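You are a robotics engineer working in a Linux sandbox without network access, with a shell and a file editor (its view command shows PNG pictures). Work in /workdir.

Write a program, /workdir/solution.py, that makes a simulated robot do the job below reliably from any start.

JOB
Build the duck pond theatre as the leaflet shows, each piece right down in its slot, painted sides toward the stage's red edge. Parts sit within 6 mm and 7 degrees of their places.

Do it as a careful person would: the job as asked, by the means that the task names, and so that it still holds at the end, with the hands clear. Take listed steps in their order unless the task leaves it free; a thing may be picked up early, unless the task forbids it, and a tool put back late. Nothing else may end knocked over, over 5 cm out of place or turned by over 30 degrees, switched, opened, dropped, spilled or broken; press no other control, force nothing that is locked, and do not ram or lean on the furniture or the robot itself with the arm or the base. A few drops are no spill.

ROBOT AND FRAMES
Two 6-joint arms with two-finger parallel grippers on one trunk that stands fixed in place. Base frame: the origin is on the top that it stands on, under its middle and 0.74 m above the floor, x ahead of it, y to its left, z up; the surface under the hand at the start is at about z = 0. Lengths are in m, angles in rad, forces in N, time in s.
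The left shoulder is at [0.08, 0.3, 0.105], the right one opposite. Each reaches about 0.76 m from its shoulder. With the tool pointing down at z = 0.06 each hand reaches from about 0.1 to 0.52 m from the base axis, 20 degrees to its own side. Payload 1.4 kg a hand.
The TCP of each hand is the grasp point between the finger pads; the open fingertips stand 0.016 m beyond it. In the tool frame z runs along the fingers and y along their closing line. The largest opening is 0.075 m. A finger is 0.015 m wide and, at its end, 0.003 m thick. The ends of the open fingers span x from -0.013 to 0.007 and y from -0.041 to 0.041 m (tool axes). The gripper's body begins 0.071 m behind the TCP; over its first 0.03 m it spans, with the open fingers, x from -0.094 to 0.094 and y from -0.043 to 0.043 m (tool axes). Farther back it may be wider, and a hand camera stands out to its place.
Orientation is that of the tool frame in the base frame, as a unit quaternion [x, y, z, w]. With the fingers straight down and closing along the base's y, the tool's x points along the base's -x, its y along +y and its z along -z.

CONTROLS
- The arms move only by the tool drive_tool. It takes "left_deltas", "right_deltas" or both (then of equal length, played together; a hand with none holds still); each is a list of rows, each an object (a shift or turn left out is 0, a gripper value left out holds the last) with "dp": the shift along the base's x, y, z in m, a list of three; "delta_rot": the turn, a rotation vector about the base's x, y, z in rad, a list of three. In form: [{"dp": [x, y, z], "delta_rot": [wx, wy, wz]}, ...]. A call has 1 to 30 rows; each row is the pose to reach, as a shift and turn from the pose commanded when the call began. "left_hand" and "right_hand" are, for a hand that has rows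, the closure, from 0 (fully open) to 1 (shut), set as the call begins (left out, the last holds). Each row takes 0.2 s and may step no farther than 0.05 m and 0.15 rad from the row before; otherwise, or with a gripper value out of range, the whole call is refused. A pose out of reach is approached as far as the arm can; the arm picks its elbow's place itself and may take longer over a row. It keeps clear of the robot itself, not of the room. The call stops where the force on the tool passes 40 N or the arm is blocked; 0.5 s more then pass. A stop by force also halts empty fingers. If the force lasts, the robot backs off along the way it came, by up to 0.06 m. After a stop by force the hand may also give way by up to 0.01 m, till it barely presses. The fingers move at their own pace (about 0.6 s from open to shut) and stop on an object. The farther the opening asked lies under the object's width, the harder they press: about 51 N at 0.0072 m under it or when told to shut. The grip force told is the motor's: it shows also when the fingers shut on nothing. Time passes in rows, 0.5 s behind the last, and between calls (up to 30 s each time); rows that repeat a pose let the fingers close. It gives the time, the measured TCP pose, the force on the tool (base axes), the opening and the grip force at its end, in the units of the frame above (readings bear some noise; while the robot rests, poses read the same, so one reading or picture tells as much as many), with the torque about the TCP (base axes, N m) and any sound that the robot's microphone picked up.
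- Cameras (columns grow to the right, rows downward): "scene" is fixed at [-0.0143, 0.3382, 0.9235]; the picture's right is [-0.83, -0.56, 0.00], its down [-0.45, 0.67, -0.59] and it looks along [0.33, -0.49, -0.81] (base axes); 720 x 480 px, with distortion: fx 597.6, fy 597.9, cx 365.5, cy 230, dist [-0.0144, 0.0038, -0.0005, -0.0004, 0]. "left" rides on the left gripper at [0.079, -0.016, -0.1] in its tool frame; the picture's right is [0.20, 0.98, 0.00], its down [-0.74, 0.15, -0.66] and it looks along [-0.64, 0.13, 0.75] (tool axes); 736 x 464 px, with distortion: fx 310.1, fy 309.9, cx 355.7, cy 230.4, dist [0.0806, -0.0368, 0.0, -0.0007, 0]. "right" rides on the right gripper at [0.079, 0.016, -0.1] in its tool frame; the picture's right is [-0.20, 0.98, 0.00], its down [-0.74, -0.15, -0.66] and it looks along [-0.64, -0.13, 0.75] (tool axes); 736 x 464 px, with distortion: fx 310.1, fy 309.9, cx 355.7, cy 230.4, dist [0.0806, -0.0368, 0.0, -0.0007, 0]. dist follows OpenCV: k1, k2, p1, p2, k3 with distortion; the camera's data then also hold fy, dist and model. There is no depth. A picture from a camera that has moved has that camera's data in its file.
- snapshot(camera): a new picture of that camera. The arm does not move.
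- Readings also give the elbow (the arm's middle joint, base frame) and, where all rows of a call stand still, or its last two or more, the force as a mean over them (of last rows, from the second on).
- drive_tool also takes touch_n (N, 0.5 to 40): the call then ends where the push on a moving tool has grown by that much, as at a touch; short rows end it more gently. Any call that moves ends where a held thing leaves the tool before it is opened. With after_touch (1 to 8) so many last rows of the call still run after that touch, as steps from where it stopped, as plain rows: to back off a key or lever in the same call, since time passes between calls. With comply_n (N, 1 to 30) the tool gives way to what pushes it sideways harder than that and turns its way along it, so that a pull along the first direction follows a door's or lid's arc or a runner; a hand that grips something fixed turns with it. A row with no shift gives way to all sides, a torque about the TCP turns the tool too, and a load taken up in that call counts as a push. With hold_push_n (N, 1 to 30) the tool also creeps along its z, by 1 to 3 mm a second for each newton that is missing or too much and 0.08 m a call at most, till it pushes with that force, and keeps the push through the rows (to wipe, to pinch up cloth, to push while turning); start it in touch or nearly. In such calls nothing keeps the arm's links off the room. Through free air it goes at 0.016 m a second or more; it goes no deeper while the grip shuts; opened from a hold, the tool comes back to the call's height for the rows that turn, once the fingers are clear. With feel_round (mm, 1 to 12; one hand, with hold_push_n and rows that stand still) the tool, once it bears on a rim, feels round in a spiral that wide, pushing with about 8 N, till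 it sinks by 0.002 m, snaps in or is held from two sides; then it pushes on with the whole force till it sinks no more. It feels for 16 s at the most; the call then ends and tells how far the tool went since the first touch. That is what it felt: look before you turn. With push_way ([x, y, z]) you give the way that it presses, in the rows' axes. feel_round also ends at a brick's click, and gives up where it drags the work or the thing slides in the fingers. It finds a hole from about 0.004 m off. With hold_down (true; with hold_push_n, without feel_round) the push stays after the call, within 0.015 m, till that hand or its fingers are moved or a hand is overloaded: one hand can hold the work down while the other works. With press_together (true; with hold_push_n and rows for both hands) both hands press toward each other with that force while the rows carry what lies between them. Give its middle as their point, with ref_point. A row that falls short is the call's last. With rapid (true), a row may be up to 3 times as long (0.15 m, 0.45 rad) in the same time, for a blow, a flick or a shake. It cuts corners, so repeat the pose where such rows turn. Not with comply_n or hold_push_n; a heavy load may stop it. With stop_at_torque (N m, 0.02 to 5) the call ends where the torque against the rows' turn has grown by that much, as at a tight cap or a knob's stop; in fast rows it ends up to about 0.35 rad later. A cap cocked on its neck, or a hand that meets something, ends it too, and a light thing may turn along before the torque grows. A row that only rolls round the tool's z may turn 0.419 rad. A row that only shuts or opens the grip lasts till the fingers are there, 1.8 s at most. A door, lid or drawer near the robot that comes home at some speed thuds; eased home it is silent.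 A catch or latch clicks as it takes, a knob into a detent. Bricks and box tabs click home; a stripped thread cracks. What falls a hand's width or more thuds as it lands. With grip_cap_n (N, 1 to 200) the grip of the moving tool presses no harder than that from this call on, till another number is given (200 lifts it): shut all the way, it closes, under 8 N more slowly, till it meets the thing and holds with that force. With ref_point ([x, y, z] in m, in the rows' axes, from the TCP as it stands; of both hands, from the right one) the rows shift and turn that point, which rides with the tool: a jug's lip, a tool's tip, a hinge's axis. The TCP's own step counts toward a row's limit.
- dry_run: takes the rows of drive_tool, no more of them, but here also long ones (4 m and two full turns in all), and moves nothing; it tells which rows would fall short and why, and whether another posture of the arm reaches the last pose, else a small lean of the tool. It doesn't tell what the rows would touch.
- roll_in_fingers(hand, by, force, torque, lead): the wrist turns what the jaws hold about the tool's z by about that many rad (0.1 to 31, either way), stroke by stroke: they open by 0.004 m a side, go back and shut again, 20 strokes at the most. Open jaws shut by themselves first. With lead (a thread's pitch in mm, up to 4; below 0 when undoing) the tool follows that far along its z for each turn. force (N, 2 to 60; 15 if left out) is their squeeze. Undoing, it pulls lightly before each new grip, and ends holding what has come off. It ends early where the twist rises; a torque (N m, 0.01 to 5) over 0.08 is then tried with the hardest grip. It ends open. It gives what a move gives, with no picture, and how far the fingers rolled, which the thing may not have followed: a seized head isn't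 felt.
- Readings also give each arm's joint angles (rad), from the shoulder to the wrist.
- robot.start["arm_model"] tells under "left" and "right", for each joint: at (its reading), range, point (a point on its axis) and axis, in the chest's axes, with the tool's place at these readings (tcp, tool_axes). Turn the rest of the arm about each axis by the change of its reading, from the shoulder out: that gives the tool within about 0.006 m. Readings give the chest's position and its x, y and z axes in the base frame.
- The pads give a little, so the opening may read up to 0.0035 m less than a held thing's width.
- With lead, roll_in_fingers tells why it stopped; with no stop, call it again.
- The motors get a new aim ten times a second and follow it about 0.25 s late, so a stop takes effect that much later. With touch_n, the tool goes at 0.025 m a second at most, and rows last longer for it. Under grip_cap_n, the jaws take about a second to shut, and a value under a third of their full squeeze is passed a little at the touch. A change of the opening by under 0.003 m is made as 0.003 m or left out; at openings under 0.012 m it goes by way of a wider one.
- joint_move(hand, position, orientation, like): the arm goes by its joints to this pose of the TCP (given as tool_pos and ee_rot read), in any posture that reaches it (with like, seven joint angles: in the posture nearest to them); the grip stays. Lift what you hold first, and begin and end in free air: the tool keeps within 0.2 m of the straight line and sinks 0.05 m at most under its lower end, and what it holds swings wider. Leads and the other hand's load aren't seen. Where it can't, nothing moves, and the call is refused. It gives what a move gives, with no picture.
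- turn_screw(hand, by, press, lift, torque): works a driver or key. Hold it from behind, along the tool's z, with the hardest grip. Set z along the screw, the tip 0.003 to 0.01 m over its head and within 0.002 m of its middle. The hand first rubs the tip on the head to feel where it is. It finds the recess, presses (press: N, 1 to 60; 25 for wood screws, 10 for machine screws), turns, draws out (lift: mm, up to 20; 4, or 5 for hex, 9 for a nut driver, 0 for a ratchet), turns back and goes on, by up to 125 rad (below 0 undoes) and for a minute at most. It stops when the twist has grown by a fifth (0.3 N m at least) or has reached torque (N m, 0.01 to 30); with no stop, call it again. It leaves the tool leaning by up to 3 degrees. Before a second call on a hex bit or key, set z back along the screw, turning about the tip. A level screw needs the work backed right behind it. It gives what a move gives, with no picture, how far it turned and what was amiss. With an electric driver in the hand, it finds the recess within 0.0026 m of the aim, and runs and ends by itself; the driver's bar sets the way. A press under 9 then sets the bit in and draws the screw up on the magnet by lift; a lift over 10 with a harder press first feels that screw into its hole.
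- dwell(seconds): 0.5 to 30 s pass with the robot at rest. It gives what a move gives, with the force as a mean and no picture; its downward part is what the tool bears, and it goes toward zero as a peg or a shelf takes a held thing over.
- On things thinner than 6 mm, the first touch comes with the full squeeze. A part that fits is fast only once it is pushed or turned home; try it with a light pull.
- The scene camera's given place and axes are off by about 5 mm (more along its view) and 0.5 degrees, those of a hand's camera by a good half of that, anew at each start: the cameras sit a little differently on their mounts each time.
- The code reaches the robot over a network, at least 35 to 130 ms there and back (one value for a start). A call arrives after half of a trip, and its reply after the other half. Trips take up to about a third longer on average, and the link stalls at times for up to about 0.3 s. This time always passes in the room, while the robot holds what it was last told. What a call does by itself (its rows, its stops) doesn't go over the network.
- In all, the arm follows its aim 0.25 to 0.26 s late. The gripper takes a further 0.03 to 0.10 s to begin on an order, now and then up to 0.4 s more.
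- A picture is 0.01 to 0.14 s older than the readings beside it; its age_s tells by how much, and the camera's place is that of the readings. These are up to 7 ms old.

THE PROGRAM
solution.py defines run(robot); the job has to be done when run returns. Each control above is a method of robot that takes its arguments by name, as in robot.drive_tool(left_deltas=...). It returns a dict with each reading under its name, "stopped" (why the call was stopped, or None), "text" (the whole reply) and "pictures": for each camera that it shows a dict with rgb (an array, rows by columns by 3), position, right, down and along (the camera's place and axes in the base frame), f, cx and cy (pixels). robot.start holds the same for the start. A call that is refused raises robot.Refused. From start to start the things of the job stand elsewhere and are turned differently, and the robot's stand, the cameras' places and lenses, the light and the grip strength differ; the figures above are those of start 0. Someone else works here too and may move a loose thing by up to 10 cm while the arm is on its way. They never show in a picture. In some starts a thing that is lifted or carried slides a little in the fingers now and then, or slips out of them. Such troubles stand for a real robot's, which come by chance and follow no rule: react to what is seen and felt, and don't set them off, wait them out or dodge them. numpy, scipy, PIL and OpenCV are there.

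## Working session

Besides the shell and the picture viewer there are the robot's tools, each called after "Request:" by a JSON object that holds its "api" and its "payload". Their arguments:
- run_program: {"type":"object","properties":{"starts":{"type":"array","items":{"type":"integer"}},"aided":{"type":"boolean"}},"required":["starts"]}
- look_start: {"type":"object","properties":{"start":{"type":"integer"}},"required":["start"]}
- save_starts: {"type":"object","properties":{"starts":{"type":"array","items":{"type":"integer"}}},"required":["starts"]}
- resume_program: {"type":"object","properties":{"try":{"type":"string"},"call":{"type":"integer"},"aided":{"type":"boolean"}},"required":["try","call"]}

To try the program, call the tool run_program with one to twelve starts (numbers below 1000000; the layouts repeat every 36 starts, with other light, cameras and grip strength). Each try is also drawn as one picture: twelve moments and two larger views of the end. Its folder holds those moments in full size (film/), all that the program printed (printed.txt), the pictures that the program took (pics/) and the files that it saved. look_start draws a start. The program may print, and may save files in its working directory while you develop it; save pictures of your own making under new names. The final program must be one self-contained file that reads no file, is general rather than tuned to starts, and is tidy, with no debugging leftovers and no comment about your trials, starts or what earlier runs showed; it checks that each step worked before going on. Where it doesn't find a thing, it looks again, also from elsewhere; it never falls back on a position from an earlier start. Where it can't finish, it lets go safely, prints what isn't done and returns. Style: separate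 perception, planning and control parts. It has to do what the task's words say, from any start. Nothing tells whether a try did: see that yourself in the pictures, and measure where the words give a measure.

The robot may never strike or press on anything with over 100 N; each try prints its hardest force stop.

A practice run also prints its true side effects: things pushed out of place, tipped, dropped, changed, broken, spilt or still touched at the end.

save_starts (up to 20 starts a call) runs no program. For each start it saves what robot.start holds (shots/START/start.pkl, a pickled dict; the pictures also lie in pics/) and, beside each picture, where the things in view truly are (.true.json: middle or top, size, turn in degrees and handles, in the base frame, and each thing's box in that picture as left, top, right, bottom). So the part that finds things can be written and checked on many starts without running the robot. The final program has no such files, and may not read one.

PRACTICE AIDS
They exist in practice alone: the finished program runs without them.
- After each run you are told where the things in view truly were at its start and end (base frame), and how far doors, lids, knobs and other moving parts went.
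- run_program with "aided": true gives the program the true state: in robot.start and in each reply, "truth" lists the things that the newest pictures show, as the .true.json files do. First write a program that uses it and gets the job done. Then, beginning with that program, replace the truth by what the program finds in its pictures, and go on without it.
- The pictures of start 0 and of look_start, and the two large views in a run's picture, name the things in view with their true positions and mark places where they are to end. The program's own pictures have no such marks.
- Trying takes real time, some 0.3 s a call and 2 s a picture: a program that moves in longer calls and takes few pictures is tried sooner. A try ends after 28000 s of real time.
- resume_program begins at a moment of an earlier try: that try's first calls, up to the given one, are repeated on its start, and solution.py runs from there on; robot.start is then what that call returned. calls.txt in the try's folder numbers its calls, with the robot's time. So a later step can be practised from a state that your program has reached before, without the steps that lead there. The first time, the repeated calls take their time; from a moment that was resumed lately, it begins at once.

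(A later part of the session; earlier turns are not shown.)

View /workdir/pics/a.png

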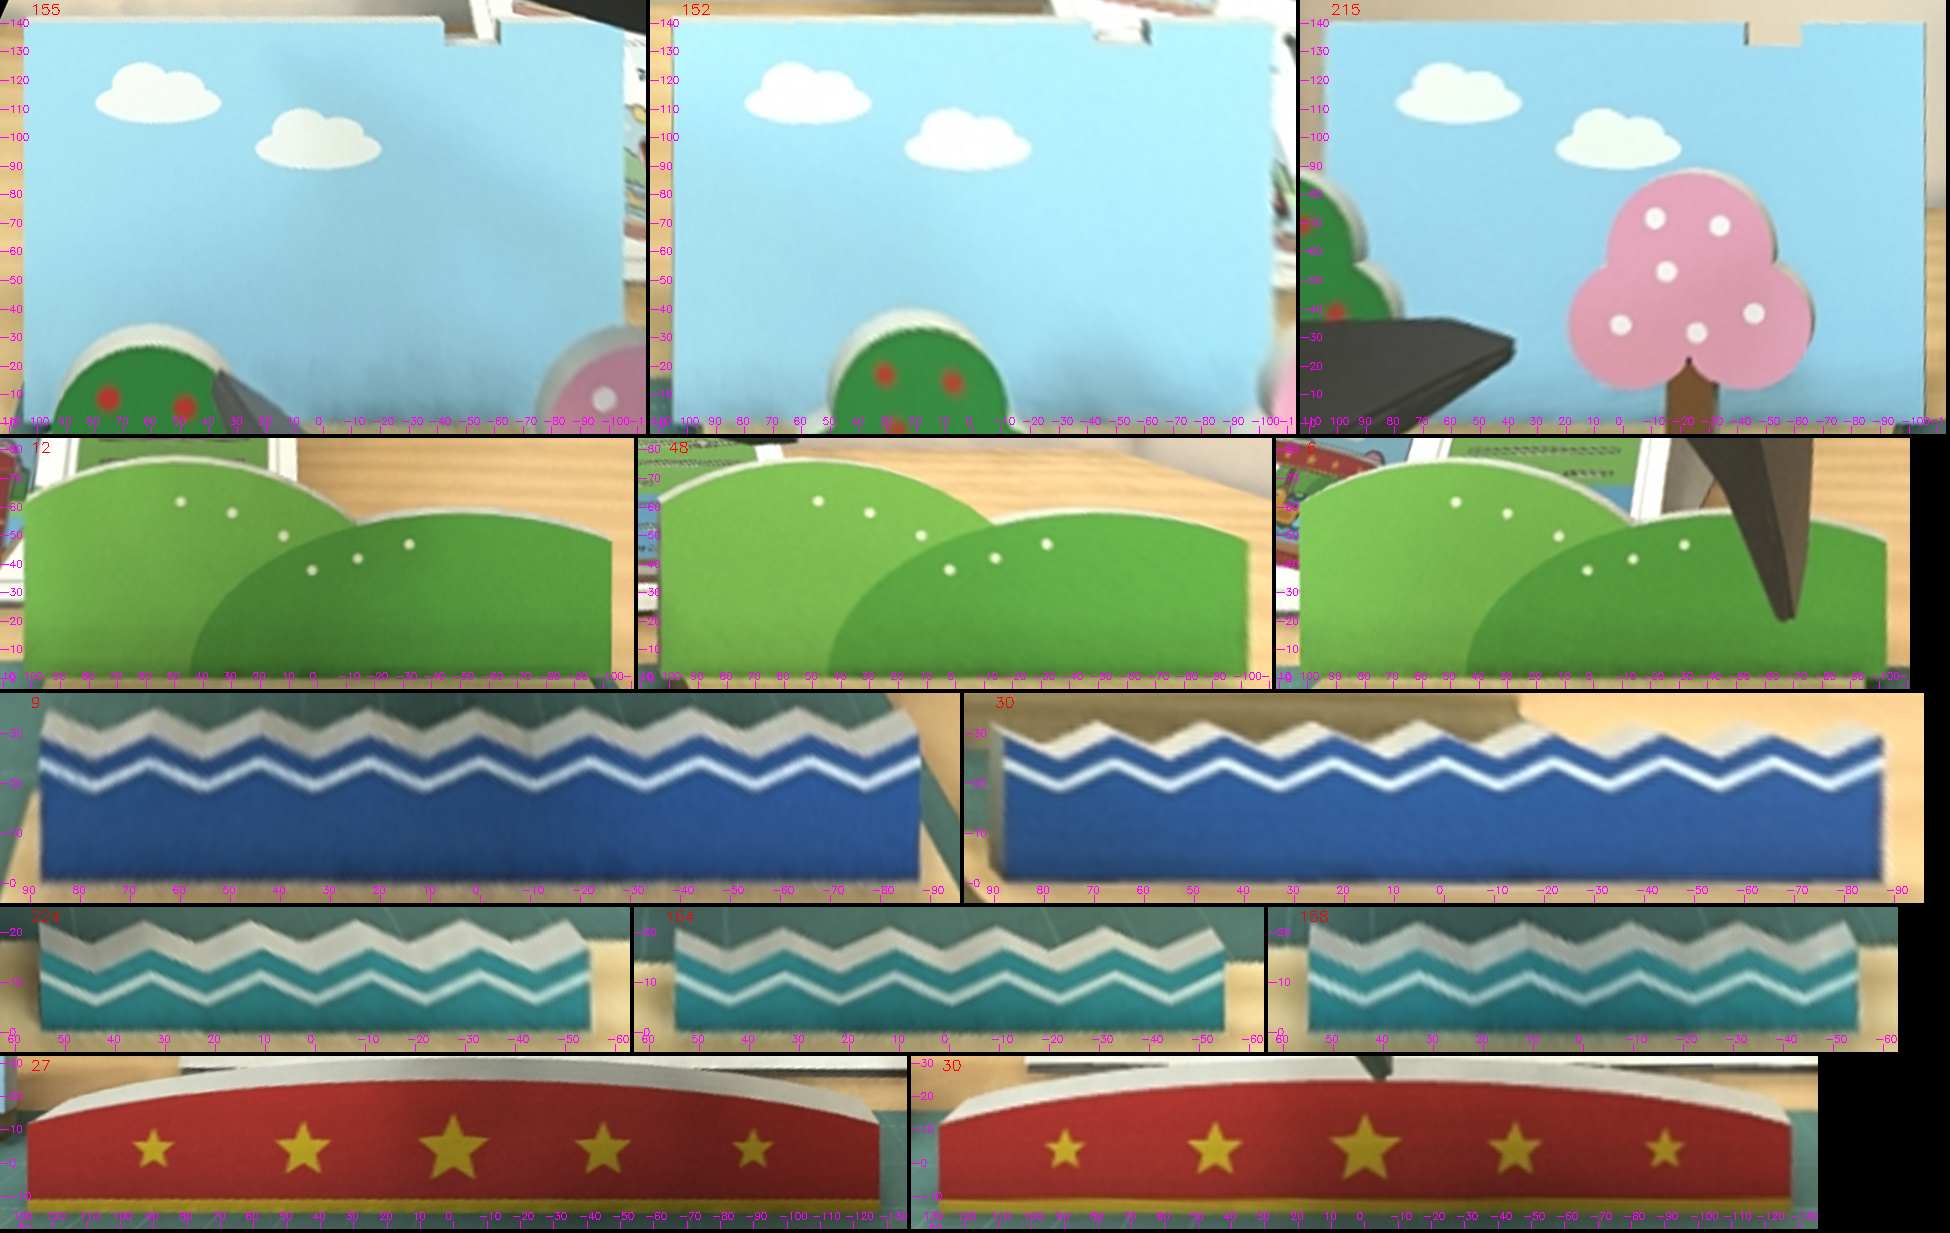

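View /workdir/pics/b.png

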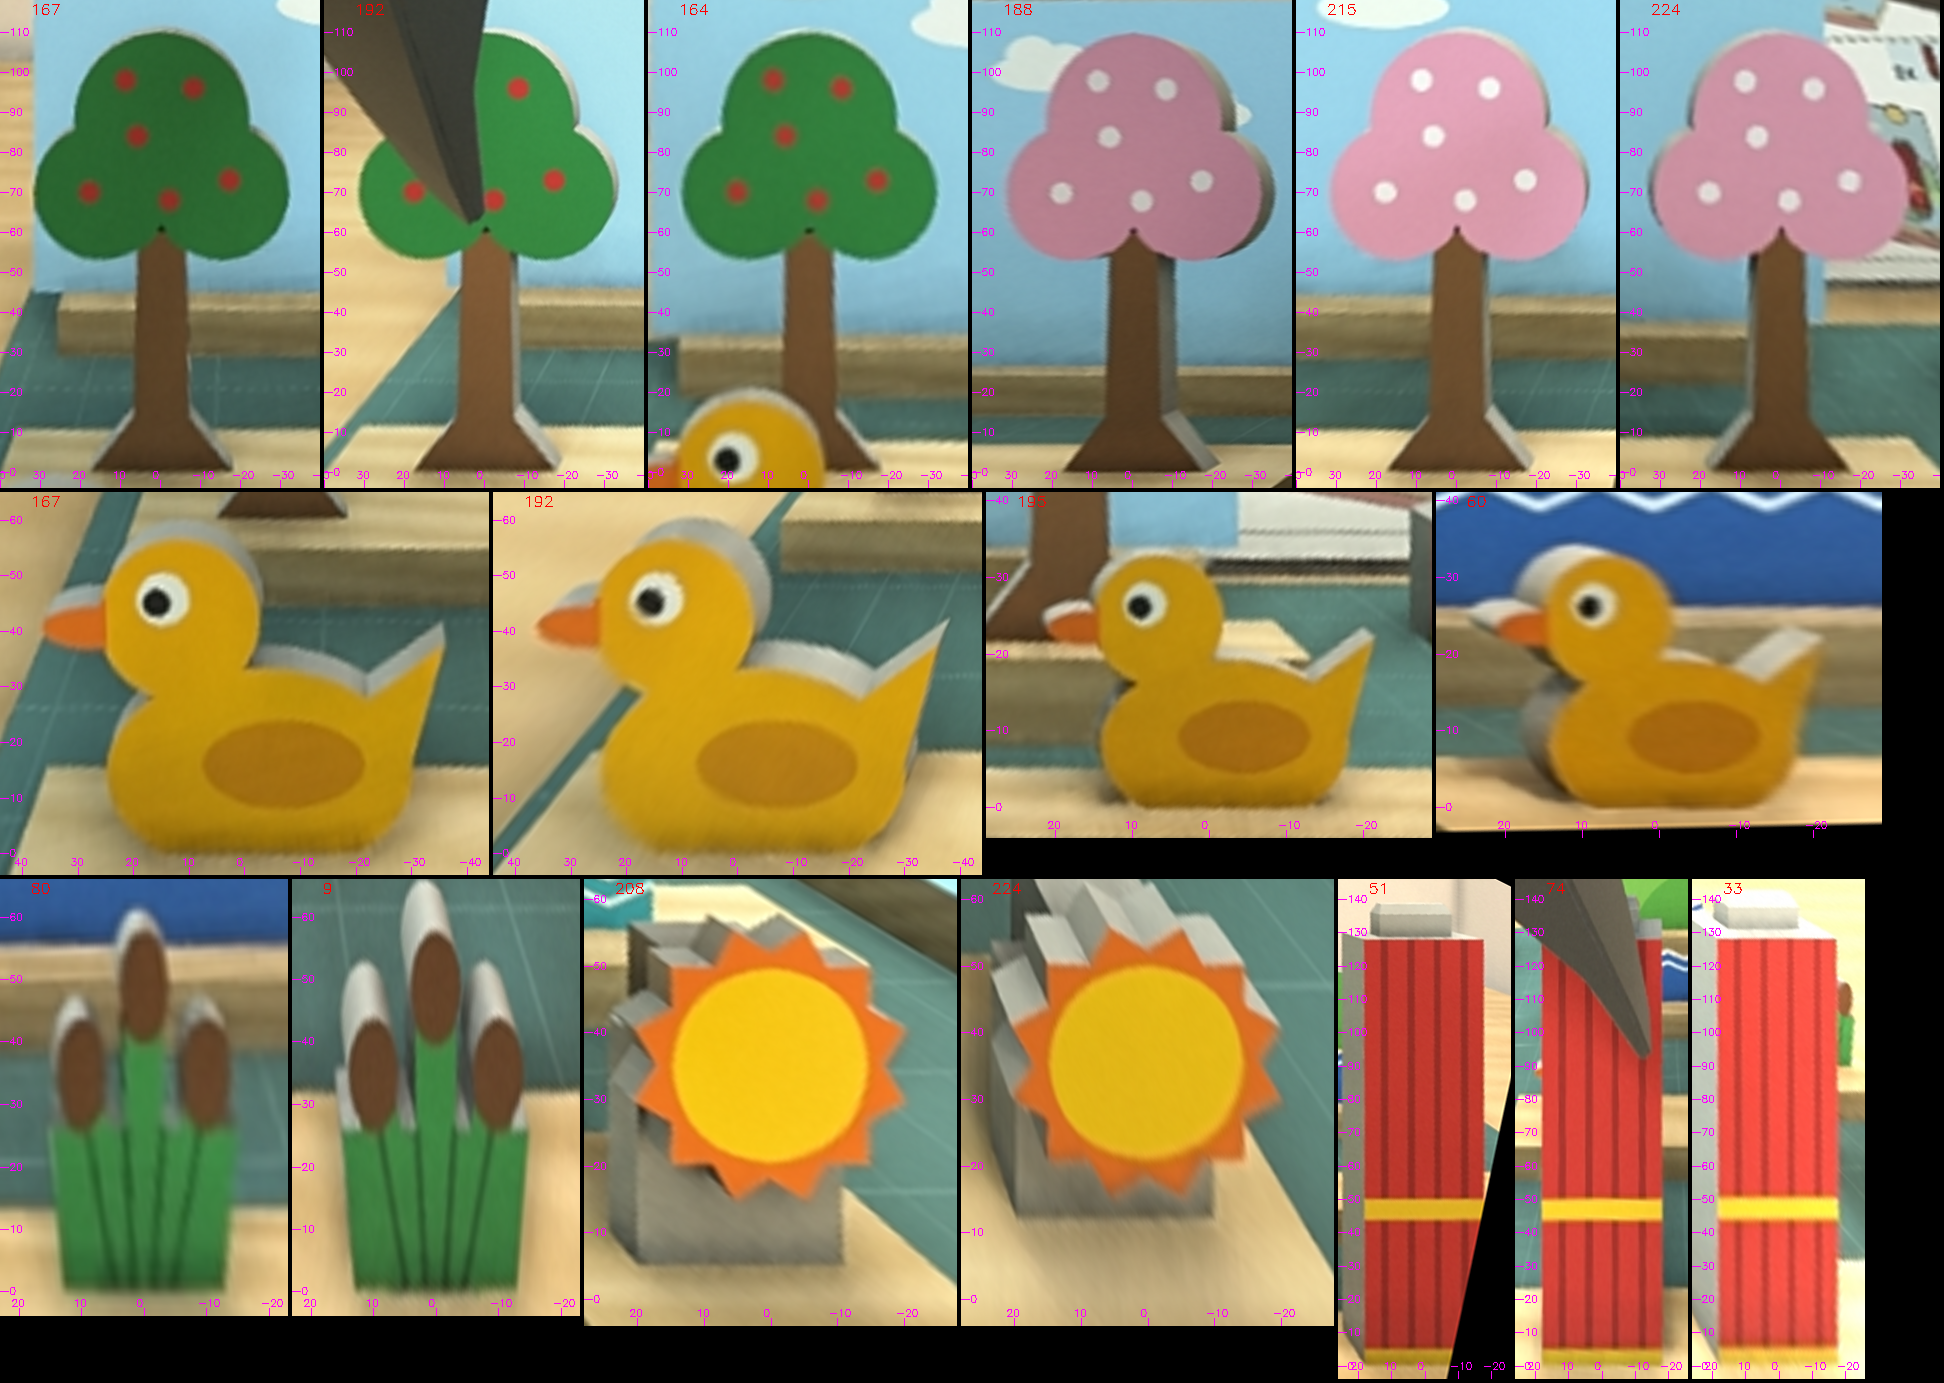

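```bash
cd /workdir; ls -la . src dev runs pics | head -120; cat src/p0_head.py src/p1_geometry.py
```

```text
.:
total 36
drwxr-xr-x  8 agent agent 4096 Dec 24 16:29 .
drwxr-xr-x 22 root  root  4096 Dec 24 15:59 ..
drwxr-xr-x  3 agent agent 4096 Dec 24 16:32 dev
drwxr-xr-x  2 agent agent 4096 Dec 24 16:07 pics
drwxr-xr-x  8 agent agent 4096 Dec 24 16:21 runs
drwxr-xr-x 36 agent agent 4096 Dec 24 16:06 shots
-rw-r--r--  1 agent agent  460 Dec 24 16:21 solution.py
drwxr-xr-x  2 agent agent 4096 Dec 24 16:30 src
drwxr-xr-x  3 agent agent 4096 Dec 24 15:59 start0

dev:
total 152
drwxr-xr-x 3 agent agent  4096 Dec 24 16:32 .
drwxr-xr-x 8 agent agent  4096 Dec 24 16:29 ..
drwxr-xr-x 2 agent agent  4096 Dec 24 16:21 __pycache__
-rw-r--r-- 1 agent agent 22431 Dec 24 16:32 _all.py
-rw-r--r-- 1 agent agent  4855 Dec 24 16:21 arm.py
-rw-r--r-- 1 agent agent  1442 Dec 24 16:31 ba.py
-rw-r--r-- 1 agent agent  3180 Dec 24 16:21 coll.py
-rw-r--r-- 1 agent agent   678 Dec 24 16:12 geo.py
-rw-r--r-- 1 agent agent  1864 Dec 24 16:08 kin.py
-rw-r--r-- 1 agent agent  1904 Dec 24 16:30 lib.py
-rw-r--r-- 1 agent agent   663 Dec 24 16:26 mont.py
-rw-r--r-- 1 agent agent 35186 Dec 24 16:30 poses8.pkl
-rw-r--r-- 1 agent agent 11462 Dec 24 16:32 poses8b.pkl
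-rw-r--r-- 1 agent agent  1639 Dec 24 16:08 reach.py
-rw-r--r-- 1 agent agent   234 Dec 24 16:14 t1.py
-rw-r--r-- 1 agent agent  1753 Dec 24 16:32 t2.py
-rw-r--r-- 1 agent agent  1594 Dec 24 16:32 t3.py
-rw-r--r-- 1 agent agent  2347 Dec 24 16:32 t4.py
-rw-r--r-- 1 agent agent  2474 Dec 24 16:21 views.py
-rw-r--r-- 1 agent agent  6855 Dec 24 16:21 views0.pkl
-rw-r--r-- 1 agent agent  1967 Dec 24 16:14 vis.py

pics:
total 12928
drwxr-xr-x 2 agent agent    4096 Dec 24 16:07 .
drwxr-xr-x 8 agent agent    4096 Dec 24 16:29 ..
-rw-r--r-- 1 agent agent 2250048 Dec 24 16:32 a.png
-rw-r--r-- 1 agent agent 2653553 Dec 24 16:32 b.png
-rw-r--r-- 1 agent agent 2967644 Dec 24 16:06 m0.png
-rw-r--r-- 1 agent agent 2944438 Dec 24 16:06 m12.png
-rw-r--r-- 1 agent agent 2405589 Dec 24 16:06 m24.png

runs:
total 32
drwxr-xr-x 8 agent agent 4096 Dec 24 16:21 .
drwxr-xr-x 8 agent agent 4096 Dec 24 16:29 ..
drwxr-xr-x 3 agent agent 4096 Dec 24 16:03 002_start1
drwxr-xr-x 4 agent agent 4096 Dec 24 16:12 004_start0
drwxr-xr-x 4 agent agent 4096 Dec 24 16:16 005_start0
drwxr-xr-x 4 agent agent 4096 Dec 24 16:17 006_start0
drwxr-xr-x 4 agent agent 4096 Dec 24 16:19 007_start0
drwxr-xr-x 4 agent agent 4096 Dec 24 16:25 008_start0

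src:
total 40
drwxr-xr-x 2 agent agent  4096 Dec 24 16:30 .
drwxr-xr-x 8 agent agent  4096 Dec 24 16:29 ..
-rw-r--r-- 1 agent agent   385 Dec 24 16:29 p0_head.py
-rw-r--r-- 1 agent agent  7573 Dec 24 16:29 p1_geometry.py
-rw-r--r-- 1 agent agent  1353 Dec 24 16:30 p2_kit.py
-rw-r--r-- 1 agent agent 13112 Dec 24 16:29 p4_edges.py
"""Builds the duck pond theatre with two arms, guided by the hand cameras.

Parts: geometry, the kit's model, the robot's model, perception, planning, control, the job.
Lengths are in metres unless a table says millimetres; poses are 4 x 4 matrices.
"""
import itertools

import cv2
import numpy as np
from scipy.spatial.transform import Rotation

MM = 0.001
HANDS = ("left", "right")
# ======================================================================================
# Geometry
# ======================================================================================


def turn(vector):
    return cv2.Rodrigues(np.asarray(vector, float))[0]


def turn_vector(matrix):
    return Rotation.from_matrix(matrix[:3, :3]).as_rotvec()


def rot_x(a):
    c, s = np.cos(a), np.sin(a)
    return np.array([[1, 0, 0], [0, c, -s], [0, s, c]])


def rot_y(a):
    c, s = np.cos(a), np.sin(a)
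    return np.array([[c, 0, s], [0, 1, 0], [-s, 0, c]])


def rot_z(a):
    c, s = np.cos(a), np.sin(a)
    return np.array([[c, -s, 0], [s, c, 0], [0, 0, 1]])


def pose(position=(0, 0, 0), rotation=None):
    matrix = np.eye(4)
    matrix[:3, 3] = position
    if rotation is not None:
        matrix[:3, :3] = rotation
    return matrix


def inverse(frame):
    back = frame[:3, :3].T
    return pose(-back @ frame[:3, 3], back)


def carry(frame, points):
    return np.asarray(points, float) @ frame[:3, :3].T + frame[:3, 3]


def nudged(frame, step):
    """The frame shifted by step[:3] and turned about its own origin by step[3:], in outer axes."""
    return pose(frame[:3, 3] + step[:3], turn(step[3:6]) @ frame[:3, :3])


def shifted(frame, shift):
    return pose(frame[:3, 3] + shift, frame[:3, :3])


def difference(frame, reference):
    """The step that nudges reference into frame."""
    return np.r_[frame[:3, 3] - reference[:3, 3], turn_vector(frame[:3, :3] @ reference[:3, :3].T)]


def skew(v):
    return np.array([[0, -v[2], v[1]], [v[2], 0, -v[0]], [-v[1], v[0], 0]])


def lever(arm):
    """Maps a step of a frame to the step of a frame fixed to it at the given offset."""
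    matrix = np.eye(6)
    matrix[:3, 3:] = -skew(arm)
    return matrix


def in_axes(rotation):
    """Maps a step given in the rotation's own axes to outer axes."""
    return np.kron(np.eye(2), rotation[:3, :3])


def spread(*deviations):
    return np.diag(np.square(np.hstack(deviations).astype(float)))


def unit(v):
    return v / np.maximum(np.linalg.norm(v, axis=-1, keepdims=True), 1e-12)


def rectangle(u0, u1, v0, v1):
    return [(u0, v0), (u1, v0), (u1, v1), (u0, v1)]


class Prism:
    """An outline (mm) drawn out along one axis, with paint on one of its two faces.

    Upright prisms have their outline in y and z and their paint toward -x; flat ones have it in x and y
    and their paint on top. A decal is an outline with a colour.
    """
    CELL = 0.25 * MM
    BORDER = 40

    def __init__(self, outline, depth, paint, side, back=None, decals=(), flat=False):
        self.outline = np.array(outline, float) * MM
        self.axes = [0, 1, 2] if flat else [1, 2, 0]
        self.low = np.r_[self.outline.min(0), depth[0] * MM]
        self.high = np.r_[self.outline.max(0), depth[1] * MM]
        self.flat = flat
        self.is_box = len(outline) == 4
        self.decals = [np.array(shape, float) * MM for shape, _ in decals]
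        self.colours = np.array([side, side if back is None else back, paint] + [c for _, c in decals], float)
        self.cell = max(self.CELL, (self.high - self.low)[:2].max() / 1100)
        self.corner = self.low[:2] - self.BORDER * self.cell
        size = np.ceil((self.high[:2] - self.corner) / self.cell).astype(int) + self.BORDER
        inside = self._filled(np.zeros(size[::-1], np.uint8), self.outline, 1)
        self.field = self.cell * (cv2.distanceTransform(1 - inside, cv2.DIST_L2, 5)
                                  - cv2.distanceTransform(inside, cv2.DIST_L2, 5) + inside)
        self.painting = np.full(size[::-1], 2, np.uint8)
        for index, shape in enumerate(self.decals):
            self._filled(self.painting, shape, 3 + index)

    def _filled(self, image, shape, value):
        return cv2.fillPoly(image, [np.round((shape - self.corner) / self.cell * 16).astype(np.int32)], value, shift=4)

    def _cells(self, points):
        cells = np.rint((points[..., :2] - self.corner) / self.cell).astype(int)
        return np.clip(cells[..., 1], 0, self.field.shape[0] - 1), np.clip(cells[..., 0], 0, self.field.shape[1] - 1)

    def _outer(self, local):
        points = np.empty_like(local)
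        points[..., self.axes] = local
        return points

    def distance(self, points):
        local = points[..., self.axes]
        beyond = np.maximum(self.low - local, local - self.high)
        across = np.hypot(np.maximum(beyond[..., 0], 0), np.maximum(beyond[..., 1], 0))
        across = np.where(across > 0, across, beyond[..., :2].max(-1))
        if not self.is_box:
            across = np.maximum(across, self.field[self._cells(local)])
        along = beyond[..., 2]
        return np.hypot(np.maximum(across, 0), np.maximum(along, 0)) + np.minimum(np.maximum(across, along), 0)

    def cast(self, origin, rays, shrink):
        """Which rays hit, how far out, and the colour there."""
        origin, rays = origin[self.axes], rays[:, self.axes]
        rays = np.where(np.abs(rays) < 1e-9, 1e-9, rays)
        first, second = (self.low + shrink - origin) / rays, (self.high - shrink - origin) / rays
        entries = np.minimum(first, second)
        near, far = np.maximum(entries.max(1), 0), np.maximum(first, second).min(1)
        hit = np.flatnonzero(near < far)
        near, far, rays, entries = near[hit], far[hit], rays[hit], entries[hit]
        face = entries.argmax(1) == 2
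        if not self.is_box and len(hit):
            steps = near[:, None] + (far - near)[:, None] * np.linspace(0, 1, 24)
            inside = self.field[self._cells(origin + steps[..., None] * rays[:, None])] <= -shrink
            kept, entry = inside.any(1), inside.argmax(1)
            near = steps[np.arange(len(hit)), entry][kept]
            face, hit, rays = (face & (entry == 0))[kept], hit[kept], rays[kept]
        painted = face & ((rays[:, 2] < 0) == self.flat)
        index = np.where(painted, self.painting[self._cells(origin + near[:, None] * rays)], face.astype(int))
        return hit, near, self.colours[index]

    def edges(self, spacing):
        """Points on the edges and the decals' borders, and the edges' directions."""
        front = self.high[2] if self.flat else self.low[2]
        loops = [(self.outline, self.low[2]), (self.outline, self.high[2])] + [(d, front) for d in self.decals]
        lines = [(np.r_[a, w], np.r_[b, w]) for loop, w in loops for a, b in zip(loop, np.roll(loop, -1, 0))]
        ways = unit(np.roll(self.outline, -1, 0) - self.outline)
        for corner in self.outline[(ways * np.roll(ways, 1, 0)).sum(1) < 0.6]:
            lines.append((np.r_[corner, self.low[2]], np.r_[corner, self.high[2]]))
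        points, directions = [], []
        for a, b in lines:
            count = max(1, int(np.linalg.norm(b - a) / spacing))
            points.append(a + (b - a) * ((np.arange(count) + 0.5) / count)[:, None])
            directions.append(np.tile(unit(b - a), (count, 1)))
        return self._outer(np.vstack(points)), self._outer(np.vstack(directions))


class Shape:
    """A rigid thing made of prisms."""
    SPACING = 1.5 * MM

    def __init__(self, prisms):
        self.prisms = prisms
        points, directions = zip(*(prism.edges(self.SPACING) for prism in prisms))
        self.points, self.directions = np.vstack(points), np.vstack(directions)
        self.rank = (np.arange(len(self.points)) * 0.6180339887) % 1
        self.low, self.high = self.points.min(0), self.points.max(0)

    def distance(self, points):
        return np.min([prism.distance(points) for prism in self.prisms], axis=0)
```

```bash
cd /workdir; cat src/p2_kit.py src/p4_edges.py
```

```text
TABLE, WALL = (225, 195, 135), (225, 215, 195)
MAT, WOOD, WOOD_SIDE = (85, 128, 115), (232, 208, 150), (135, 118, 80)
WHITE, HOLE, GREY, GREY_BACK = (250, 250, 250), (70, 62, 48), (175, 175, 165), (160, 160, 150)
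GRASS, POND, BANK, RED = (170, 225, 110), (155, 215, 250), (220, 160, 100), (185, 60, 52)
MAT_TOP, RACK_TOP, STAGE_TOP = 9, 26, 29
SLOTS={'sky':(82,0,100),'hill':(54,0,76),'apple':(26,66,28),'cherry':(26,-66,28),'long':(-2,0,58),'mother':(-30,42,30),'d1':(-30,-15.5,18),'d2':(-30,-60,18),
'short':(-58,0,44),'r1':(-58,76,14),'r2':(-58,-76,14),'p1':(-84,108,22),'p2':(-84,-108,22)}
def board_shape():
    decals=[(rectangle(12,98,-130,130),GRASS),(rectangle(-98,-70,-130,130),BANK)]
    for x,y,l in SLOTS.values():
        decals.append((rectangle(x-4.2,x+4.2,y-l/2-1.5,y+l/2+1.5),WHITE))
        decals.append((rectangle(x-2.7,x+2.7,y-l/2,y+l/2),HOLE))
    prisms=[Prism(rectangle(-98,98,-130,130),(MAT_TOP,STAGE_TOP),POND,(110,95,65),decals=decals,flat=True),
      Prism(rectangle(-113,207,-380,380),(0,MAT_TOP),MAT,(170,145,100),flat=True)]
    for x in (182,112,42,-23):
        for y in (267,-267):
            prisms.append(Prism(rectangle(x-11.5,x+11.5,y-95,y+95),(MAT_TOP,RACK_TOP),WOOD,WOOD_SIDE,flat=True))
    prisms.append(Prism(rectangle(-95,-65,237,297),(MAT_TOP,RACK_TOP),WOOD,WOOD_SIDE,flat=True))
    return Shape(prisms)
# ======================================================================================
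# Perception: fitting the model's edges to pictures
# ======================================================================================


class View:
    """A picture, its lens, the pose of its camera in the board's frame, and where the robot hides the scene."""

    def __init__(self, picture):
        self.image = np.asarray(picture["rgb"], np.float32)
        self.size = np.array(self.image.shape[1::-1])
        self.focal = np.array([picture["f"], picture.get("fy", picture["f"])])
        self.centre = np.array([picture["cx"], picture["cy"]])
        self.lens = np.array(picture.get("dist", np.zeros(5)), float)
        axes = Rotation.from_matrix(np.c_[picture["right"], picture["down"], picture["along"]]).as_matrix()
        self.told = pose(picture["position"], axes)
        self.pose = self.told.copy()
        self.hidden = np.zeros(self.image.shape[:2], np.uint8)
        self._slopes = {}

    def pixels(self, local):
        x, y = (local[..., :2] / np.maximum(local[..., 2:], 1e-3)).T
        k1, k2, p1, p2, k3 = self.lens
        r = np.minimum(x * x + y * y, 2.4)
        gain = 1 + r * (k1 + r * (k2 + r * k3))
        bent = np.stack([x * gain + 2 * p1 * x * y + p2 * (r + 2 * x * x),
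                         y * gain + 2 * p2 * x * y + p1 * (r + 2 * y * y)]).T
        return bent * self.focal + self.centre

    def project(self, points):
        return self.pixels(carry(inverse(self.pose), points))

    def pixel_rates(self, points):
        """How the points' pixels change as they move, n x 2 x 3."""
        here = self.project(points)
        return np.stack([(self.project(points + step) - here) / 1e-5 for step in np.eye(3) * 1e-5], axis=2)

    def rays(self, pixels):
        matrix = np.array([[self.focal[0], 0, self.centre[0]], [0, self.focal[1], self.centre[1]], [0, 0, 1]])
        flat = cv2.undistortPoints(np.asarray(pixels, float).reshape(-1, 1, 2), matrix, self.lens)[:, 0]
        return unit(np.c_[flat, np.ones(len(flat))]) @ self.pose[:3, :3].T

    def shows(self, points, border=4):
        local = carry(inverse(self.pose), points)
        pixels = self.pixels(local)
        shown = (local[:, 2] > 0.02) & (pixels > border).all(1) & (pixels < self.size - 1 - border).all(1)
        cells = pixels[shown].astype(int)
        shown[shown] = self.hidden[cells[:, 1], cells[:, 0]] == 0
        return shown

    def colours(self, pixels):
        grid = np.asarray(pixels, np.float32).reshape(len(pixels), -1, 2)
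        found = cv2.remap(self.image, grid[..., 0], grid[..., 1], cv2.INTER_LINEAR, borderMode=cv2.BORDER_REPLICATE)
        return found.reshape(*np.shape(pixels)[:-1], 3)

    def slopes(self, blur):
        """Colour gradients along columns and rows, scaled so that a step's peak is its height."""
        if blur not in self._slopes:
            soft = cv2.GaussianBlur(self.image, (0, 0), blur)
            self._slopes[blur] = np.concatenate(np.gradient(soft, axis=(1, 0)), axis=2) * 2.5 * blur
        return self._slopes[blur]


class Body:
    """A shape at a pose in the board's frame."""

    def __init__(self, shape, frame):
        self.shape, self.pose = shape, frame


def trace(origin, rays, bodies, shrink=0.0):
    """The distance to the first body along each ray, and the colour expected there."""
    reach = np.full(len(rays), np.inf)
    colours = np.where(rays[:, 2:] < -0.3, TABLE, WALL).astype(float)
    for body in bodies:
        start, ways = carry(inverse(body.pose), origin), rays @ body.pose[:3, :3]
        middle, radius = (body.shape.low + body.shape.high) / 2, np.linalg.norm(body.shape.high - body.shape.low) / 2
        offset = middle - start
        near = np.flatnonzero(offset @ offset - np.maximum(ways @ offset, 0) ** 2 < (radius + MM) ** 2)
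        for prism in body.shape.prisms if len(near) else ():
            hit, distance, colour = prism.cast(start, ways[near], shrink)
            nearer = distance < reach[near[hit]]
            hit = near[hit[nearer]]
            reach[hit], colours[hit] = distance[nearer], colour[nearer]
    return reach, colours


class Edges:
    """The edge points of a body that a view should show, with the colour step expected across each."""
    LEAST_STEP = 22

    def __init__(self, view, body, scene, pitch=4.0):
        self.view, self.body = view, body
        shape, eye = body.shape, view.pose[:3, 3]
        points = carry(body.pose, shape.points)
        chosen = np.flatnonzero(view.shows(points))
        along = view.project(points[chosen] + shape.directions[chosen] @ body.pose[:3, :3].T * shape.SPACING)
        along -= view.project(points[chosen])
        dense = shape.rank[chosen] < np.linalg.norm(along, axis=1) / pitch
        chosen, along = chosen[dense], unit(along[dense])
        lengths = np.linalg.norm(points[chosen] - eye, axis=1)
        clear = trace(eye, unit(points[chosen] - eye), scene, 0.3 * MM)[0] > lengths - 0.5 * MM
        chosen, along = chosen[clear], along[clear]
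        normals, steps = np.c_[-along[:, 1], along[:, 0]], np.zeros((len(chosen), 3))
        if len(chosen):
            pixels = view.project(points[chosen])
            sides = trace(eye, view.rays(np.r_[pixels + 1.3 * normals, pixels - 1.3 * normals]), scene)[1]
            steps = sides[:len(chosen)] - sides[len(chosen):]
        strong = np.linalg.norm(steps, axis=1) > self.LEAST_STEP
        self.index, self.normals = chosen[strong], normals[strong]
        self.heights, self.tints = np.linalg.norm(steps[strong], axis=1), unit(steps[strong])
        self.found = self.strengths = self.misses = None

    def __len__(self):
        return len(self.index)

    def points(self):
        return carry(self.body.pose, self.body.shape.points[self.index])

    def search(self, span, most=4):
        """Finds the likeliest real edges along each point's normal, within span pixels."""
        offsets = np.arange(-span - 1, span + 1.01, 0.5)
        pixels = self.view.project(self.points())
        line = pixels[:, None] + offsets[:, None] * self.normals[:, None]
        along = np.c_[self.normals[:, 1], -self.normals[:, 0]][:, None]
        profile = sum(self.view.colours(line + side * along) for side in (-1, 0, 1)) / 3
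        steps = profile[:, 3:] + profile[:, 2:-1] - profile[:, 1:-2] - profile[:, :-3]
        matching = np.einsum("nkc,nc->nk", steps, self.tints)
        sizes = np.linalg.norm(steps, axis=2)
        response = np.where(matching > 0.45 * sizes, np.sqrt(np.abs(matching) * sizes), 0)
        before, here, after = response[:, :-2], response[:, 1:-1], response[:, 2:]
        peak = (here >= before) & (here > after) & (before > 0) & (after > 0)
        strength = np.where(peak, np.clip((here - 8) / (0.35 * self.heights[:, None] + 10), 0, 1), 0)
        places = offsets[2:-3] + 0.25 + 0.25 * (before - after) / np.minimum(before - 2 * here + after, -1e-6)
        best = np.argsort(-strength + 0.01 * np.abs(offsets[2:-3]), axis=1)[:, :most]
        self.strengths = np.take_along_axis(strength, best, 1)
        places = np.where(self.strengths > 0, np.take_along_axis(places, best, 1), 0)
        self.found = places + (pixels * self.normals).sum(1)[:, None]

    def weigh(self, width):
        """Each point's distance to its best edge at this width of doubt, and its weight."""
        gaps = self.found - (self.view.project(self.points()) * self.normals).sum(1)[:, None]
        weights = self.strengths / (1 + (gaps / width) ** 2) ** 2
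        best = weights.argmax(1)[:, None]
        gaps, strengths = np.take_along_axis(gaps, best, 1)[:, 0], np.take_along_axis(self.strengths, best, 1)[:, 0]
        self.misses = np.where(strengths > 0.25, np.abs(gaps), np.inf)
        return gaps, weights.max(1)


class Fit:
    """Moves the loose cameras and bodies, within their joint covariance, till the model's edges meet the pictures'."""
    NOISE = 0.9

    def __init__(self, views, targets, scene, loose, covariance):
        self.views, self.targets, self.scene, self.loose = views, targets, scene, loose
        self.start = [thing.pose.copy() for thing in loose]
        values, vectors = np.linalg.eigh(covariance)
        kept = values > 1e-14
        self.root = vectors[:, kept] * np.sqrt(values[kept])
        self.state = np.zeros(kept.sum())
        self.information = np.eye(kept.sum())
        self.sets = []

    def _place(self, state):
        self.state = state
        for thing, start, step in zip(self.loose, self.start, (self.root @ state).reshape(-1, 6)):
            thing.pose = nudged(start, step)

    def _sample(self, pitch):
        sets = (Edges(view, body, self.scene, pitch) for view in self.views for body in self.targets)
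        self.sets = [edges for edges in sets if len(edges)]

    def _rates(self, edges):
        points = edges.points()
        rates = edges.view.pixel_rates(points)
        full = np.zeros((len(points), 2, len(self.root)))
        for place, thing in enumerate(self.loose):
            sign = 1 if thing is edges.body else -1 if thing is edges.view else 0
            if sign:
                arms = (points - thing.pose[:3, 3])[:, None]
                full[:, :, 6 * place:6 * place + 6] = sign * np.concatenate([rates, np.cross(arms, rates)], axis=2)
        return full @ self.root

    def hunt(self, rng, draws=500):
        """A random search that narrows down on the best overlap of the edges, from blurred to sharp."""
        width = np.eye(len(self.state)) * 1.3
        for _ in range(9):
            self._sample(9.0)
            if not self.sets:
                return
            rates = [self._rates(edges) for edges in self.sets]
            across = np.vstack([np.einsum("nc,ncp->np", e.normals, r) for e, r in zip(self.sets, rates)])
            doubt = np.percentile(np.linalg.norm(across @ width, axis=1), 75)
            if doubt < 1.6:
                return
            blur = min((1.5, 2.5, 4.0, 7.0), key=lambda b: abs(b - 0.35 * doubt))
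            for _ in range(2):
                centre = np.zeros(len(self.state)) if _ == 0 else centre
                steps = centre + rng.standard_normal((draws, len(self.state))) @ width.T
                steps[0] = centre
                scores = self._overlap(rates, steps, blur, rng) - 0.002 * np.square(self.state + steps).sum(1)
                best = steps[np.argsort(-scores)[:draws // 25]]
                weights = np.linspace(1, 0.1, len(best)) ** 3
                centre = weights @ best / weights.sum()
                width = np.linalg.cholesky(0.7 * np.cov(best.T).reshape(width.shape) + 0.3 * width @ width.T * 0.6)
            self._place(self.state + centre)

    def _overlap(self, rates, steps, blur, rng):
        total, count = np.zeros(len(steps)), 0
        share = min(1.0, 350 / sum(len(edges) for edges in self.sets))
        for edges, rate in zip(self.sets, rates):
            some = rng.random(len(edges)) < share
            view = edges.view
            pixels = view.project(edges.points()[some]) + np.einsum("ncp,sp->snc", rate[some], steps)
            cells = np.clip(np.rint(pixels).astype(int), 0, view.size - 1)
            pattern = (edges.normals[some, :, None] * edges.tints[some, None]).reshape(-1, 6)
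            slopes = view.slopes(blur)[cells[..., 1], cells[..., 0]]
            match = np.einsum("snk,nk->sn", slopes, pattern)
            match = np.maximum(match, 0) ** 2 / (np.linalg.norm(slopes, axis=2) + 1e-3)
            match *= view.hidden[cells[..., 1], cells[..., 0]] == 0
            total += np.tanh(match / (0.4 * edges.heights[some] + 10)).sum(1)
            count += some.sum()
        return total / max(count, 1)

    def refine(self, stages=((7, (4.0, 2.5, 1.6)), (3, (1.2, 0.8, 0.8)))):
        for span, widths in stages:
            self._sample(4.0)
            for edges in self.sets:
                edges.search(span)
            across = [np.einsum("nc,ncp->np", edges.normals, self._rates(edges)) for edges in self.sets]
            for width in np.repeat(widths, 2):
                self.information, pull = np.eye(len(self.state)), -self.state
                for edges, rates in zip(self.sets, across):
                    gaps, weights = edges.weigh(width)
                    weighted = rates.T * weights / max(self.NOISE, width) ** 2
                    self.information = self.information + weighted @ rates
                    pull = pull + weighted @ gaps
                self._place(self.state + np.linalg.solve(self.information, pull))
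        for edges in self.sets:
            edges.weigh(1.0)
        return self

    def covariance(self):
        return self.root @ np.linalg.solve(self.information, self.root.T)

    def support(self, body=None, view=None):
        """How many edge points were expected, and the share that lie on a real edge."""
        misses = [e.misses for e in self.sets if body in (None, e.body) and view in (None, e.view)]
        misses = np.concatenate(misses) if misses else np.zeros(0)
        return len(misses), float((misses < 1.0).sum() / max(len(misses), 1))
```

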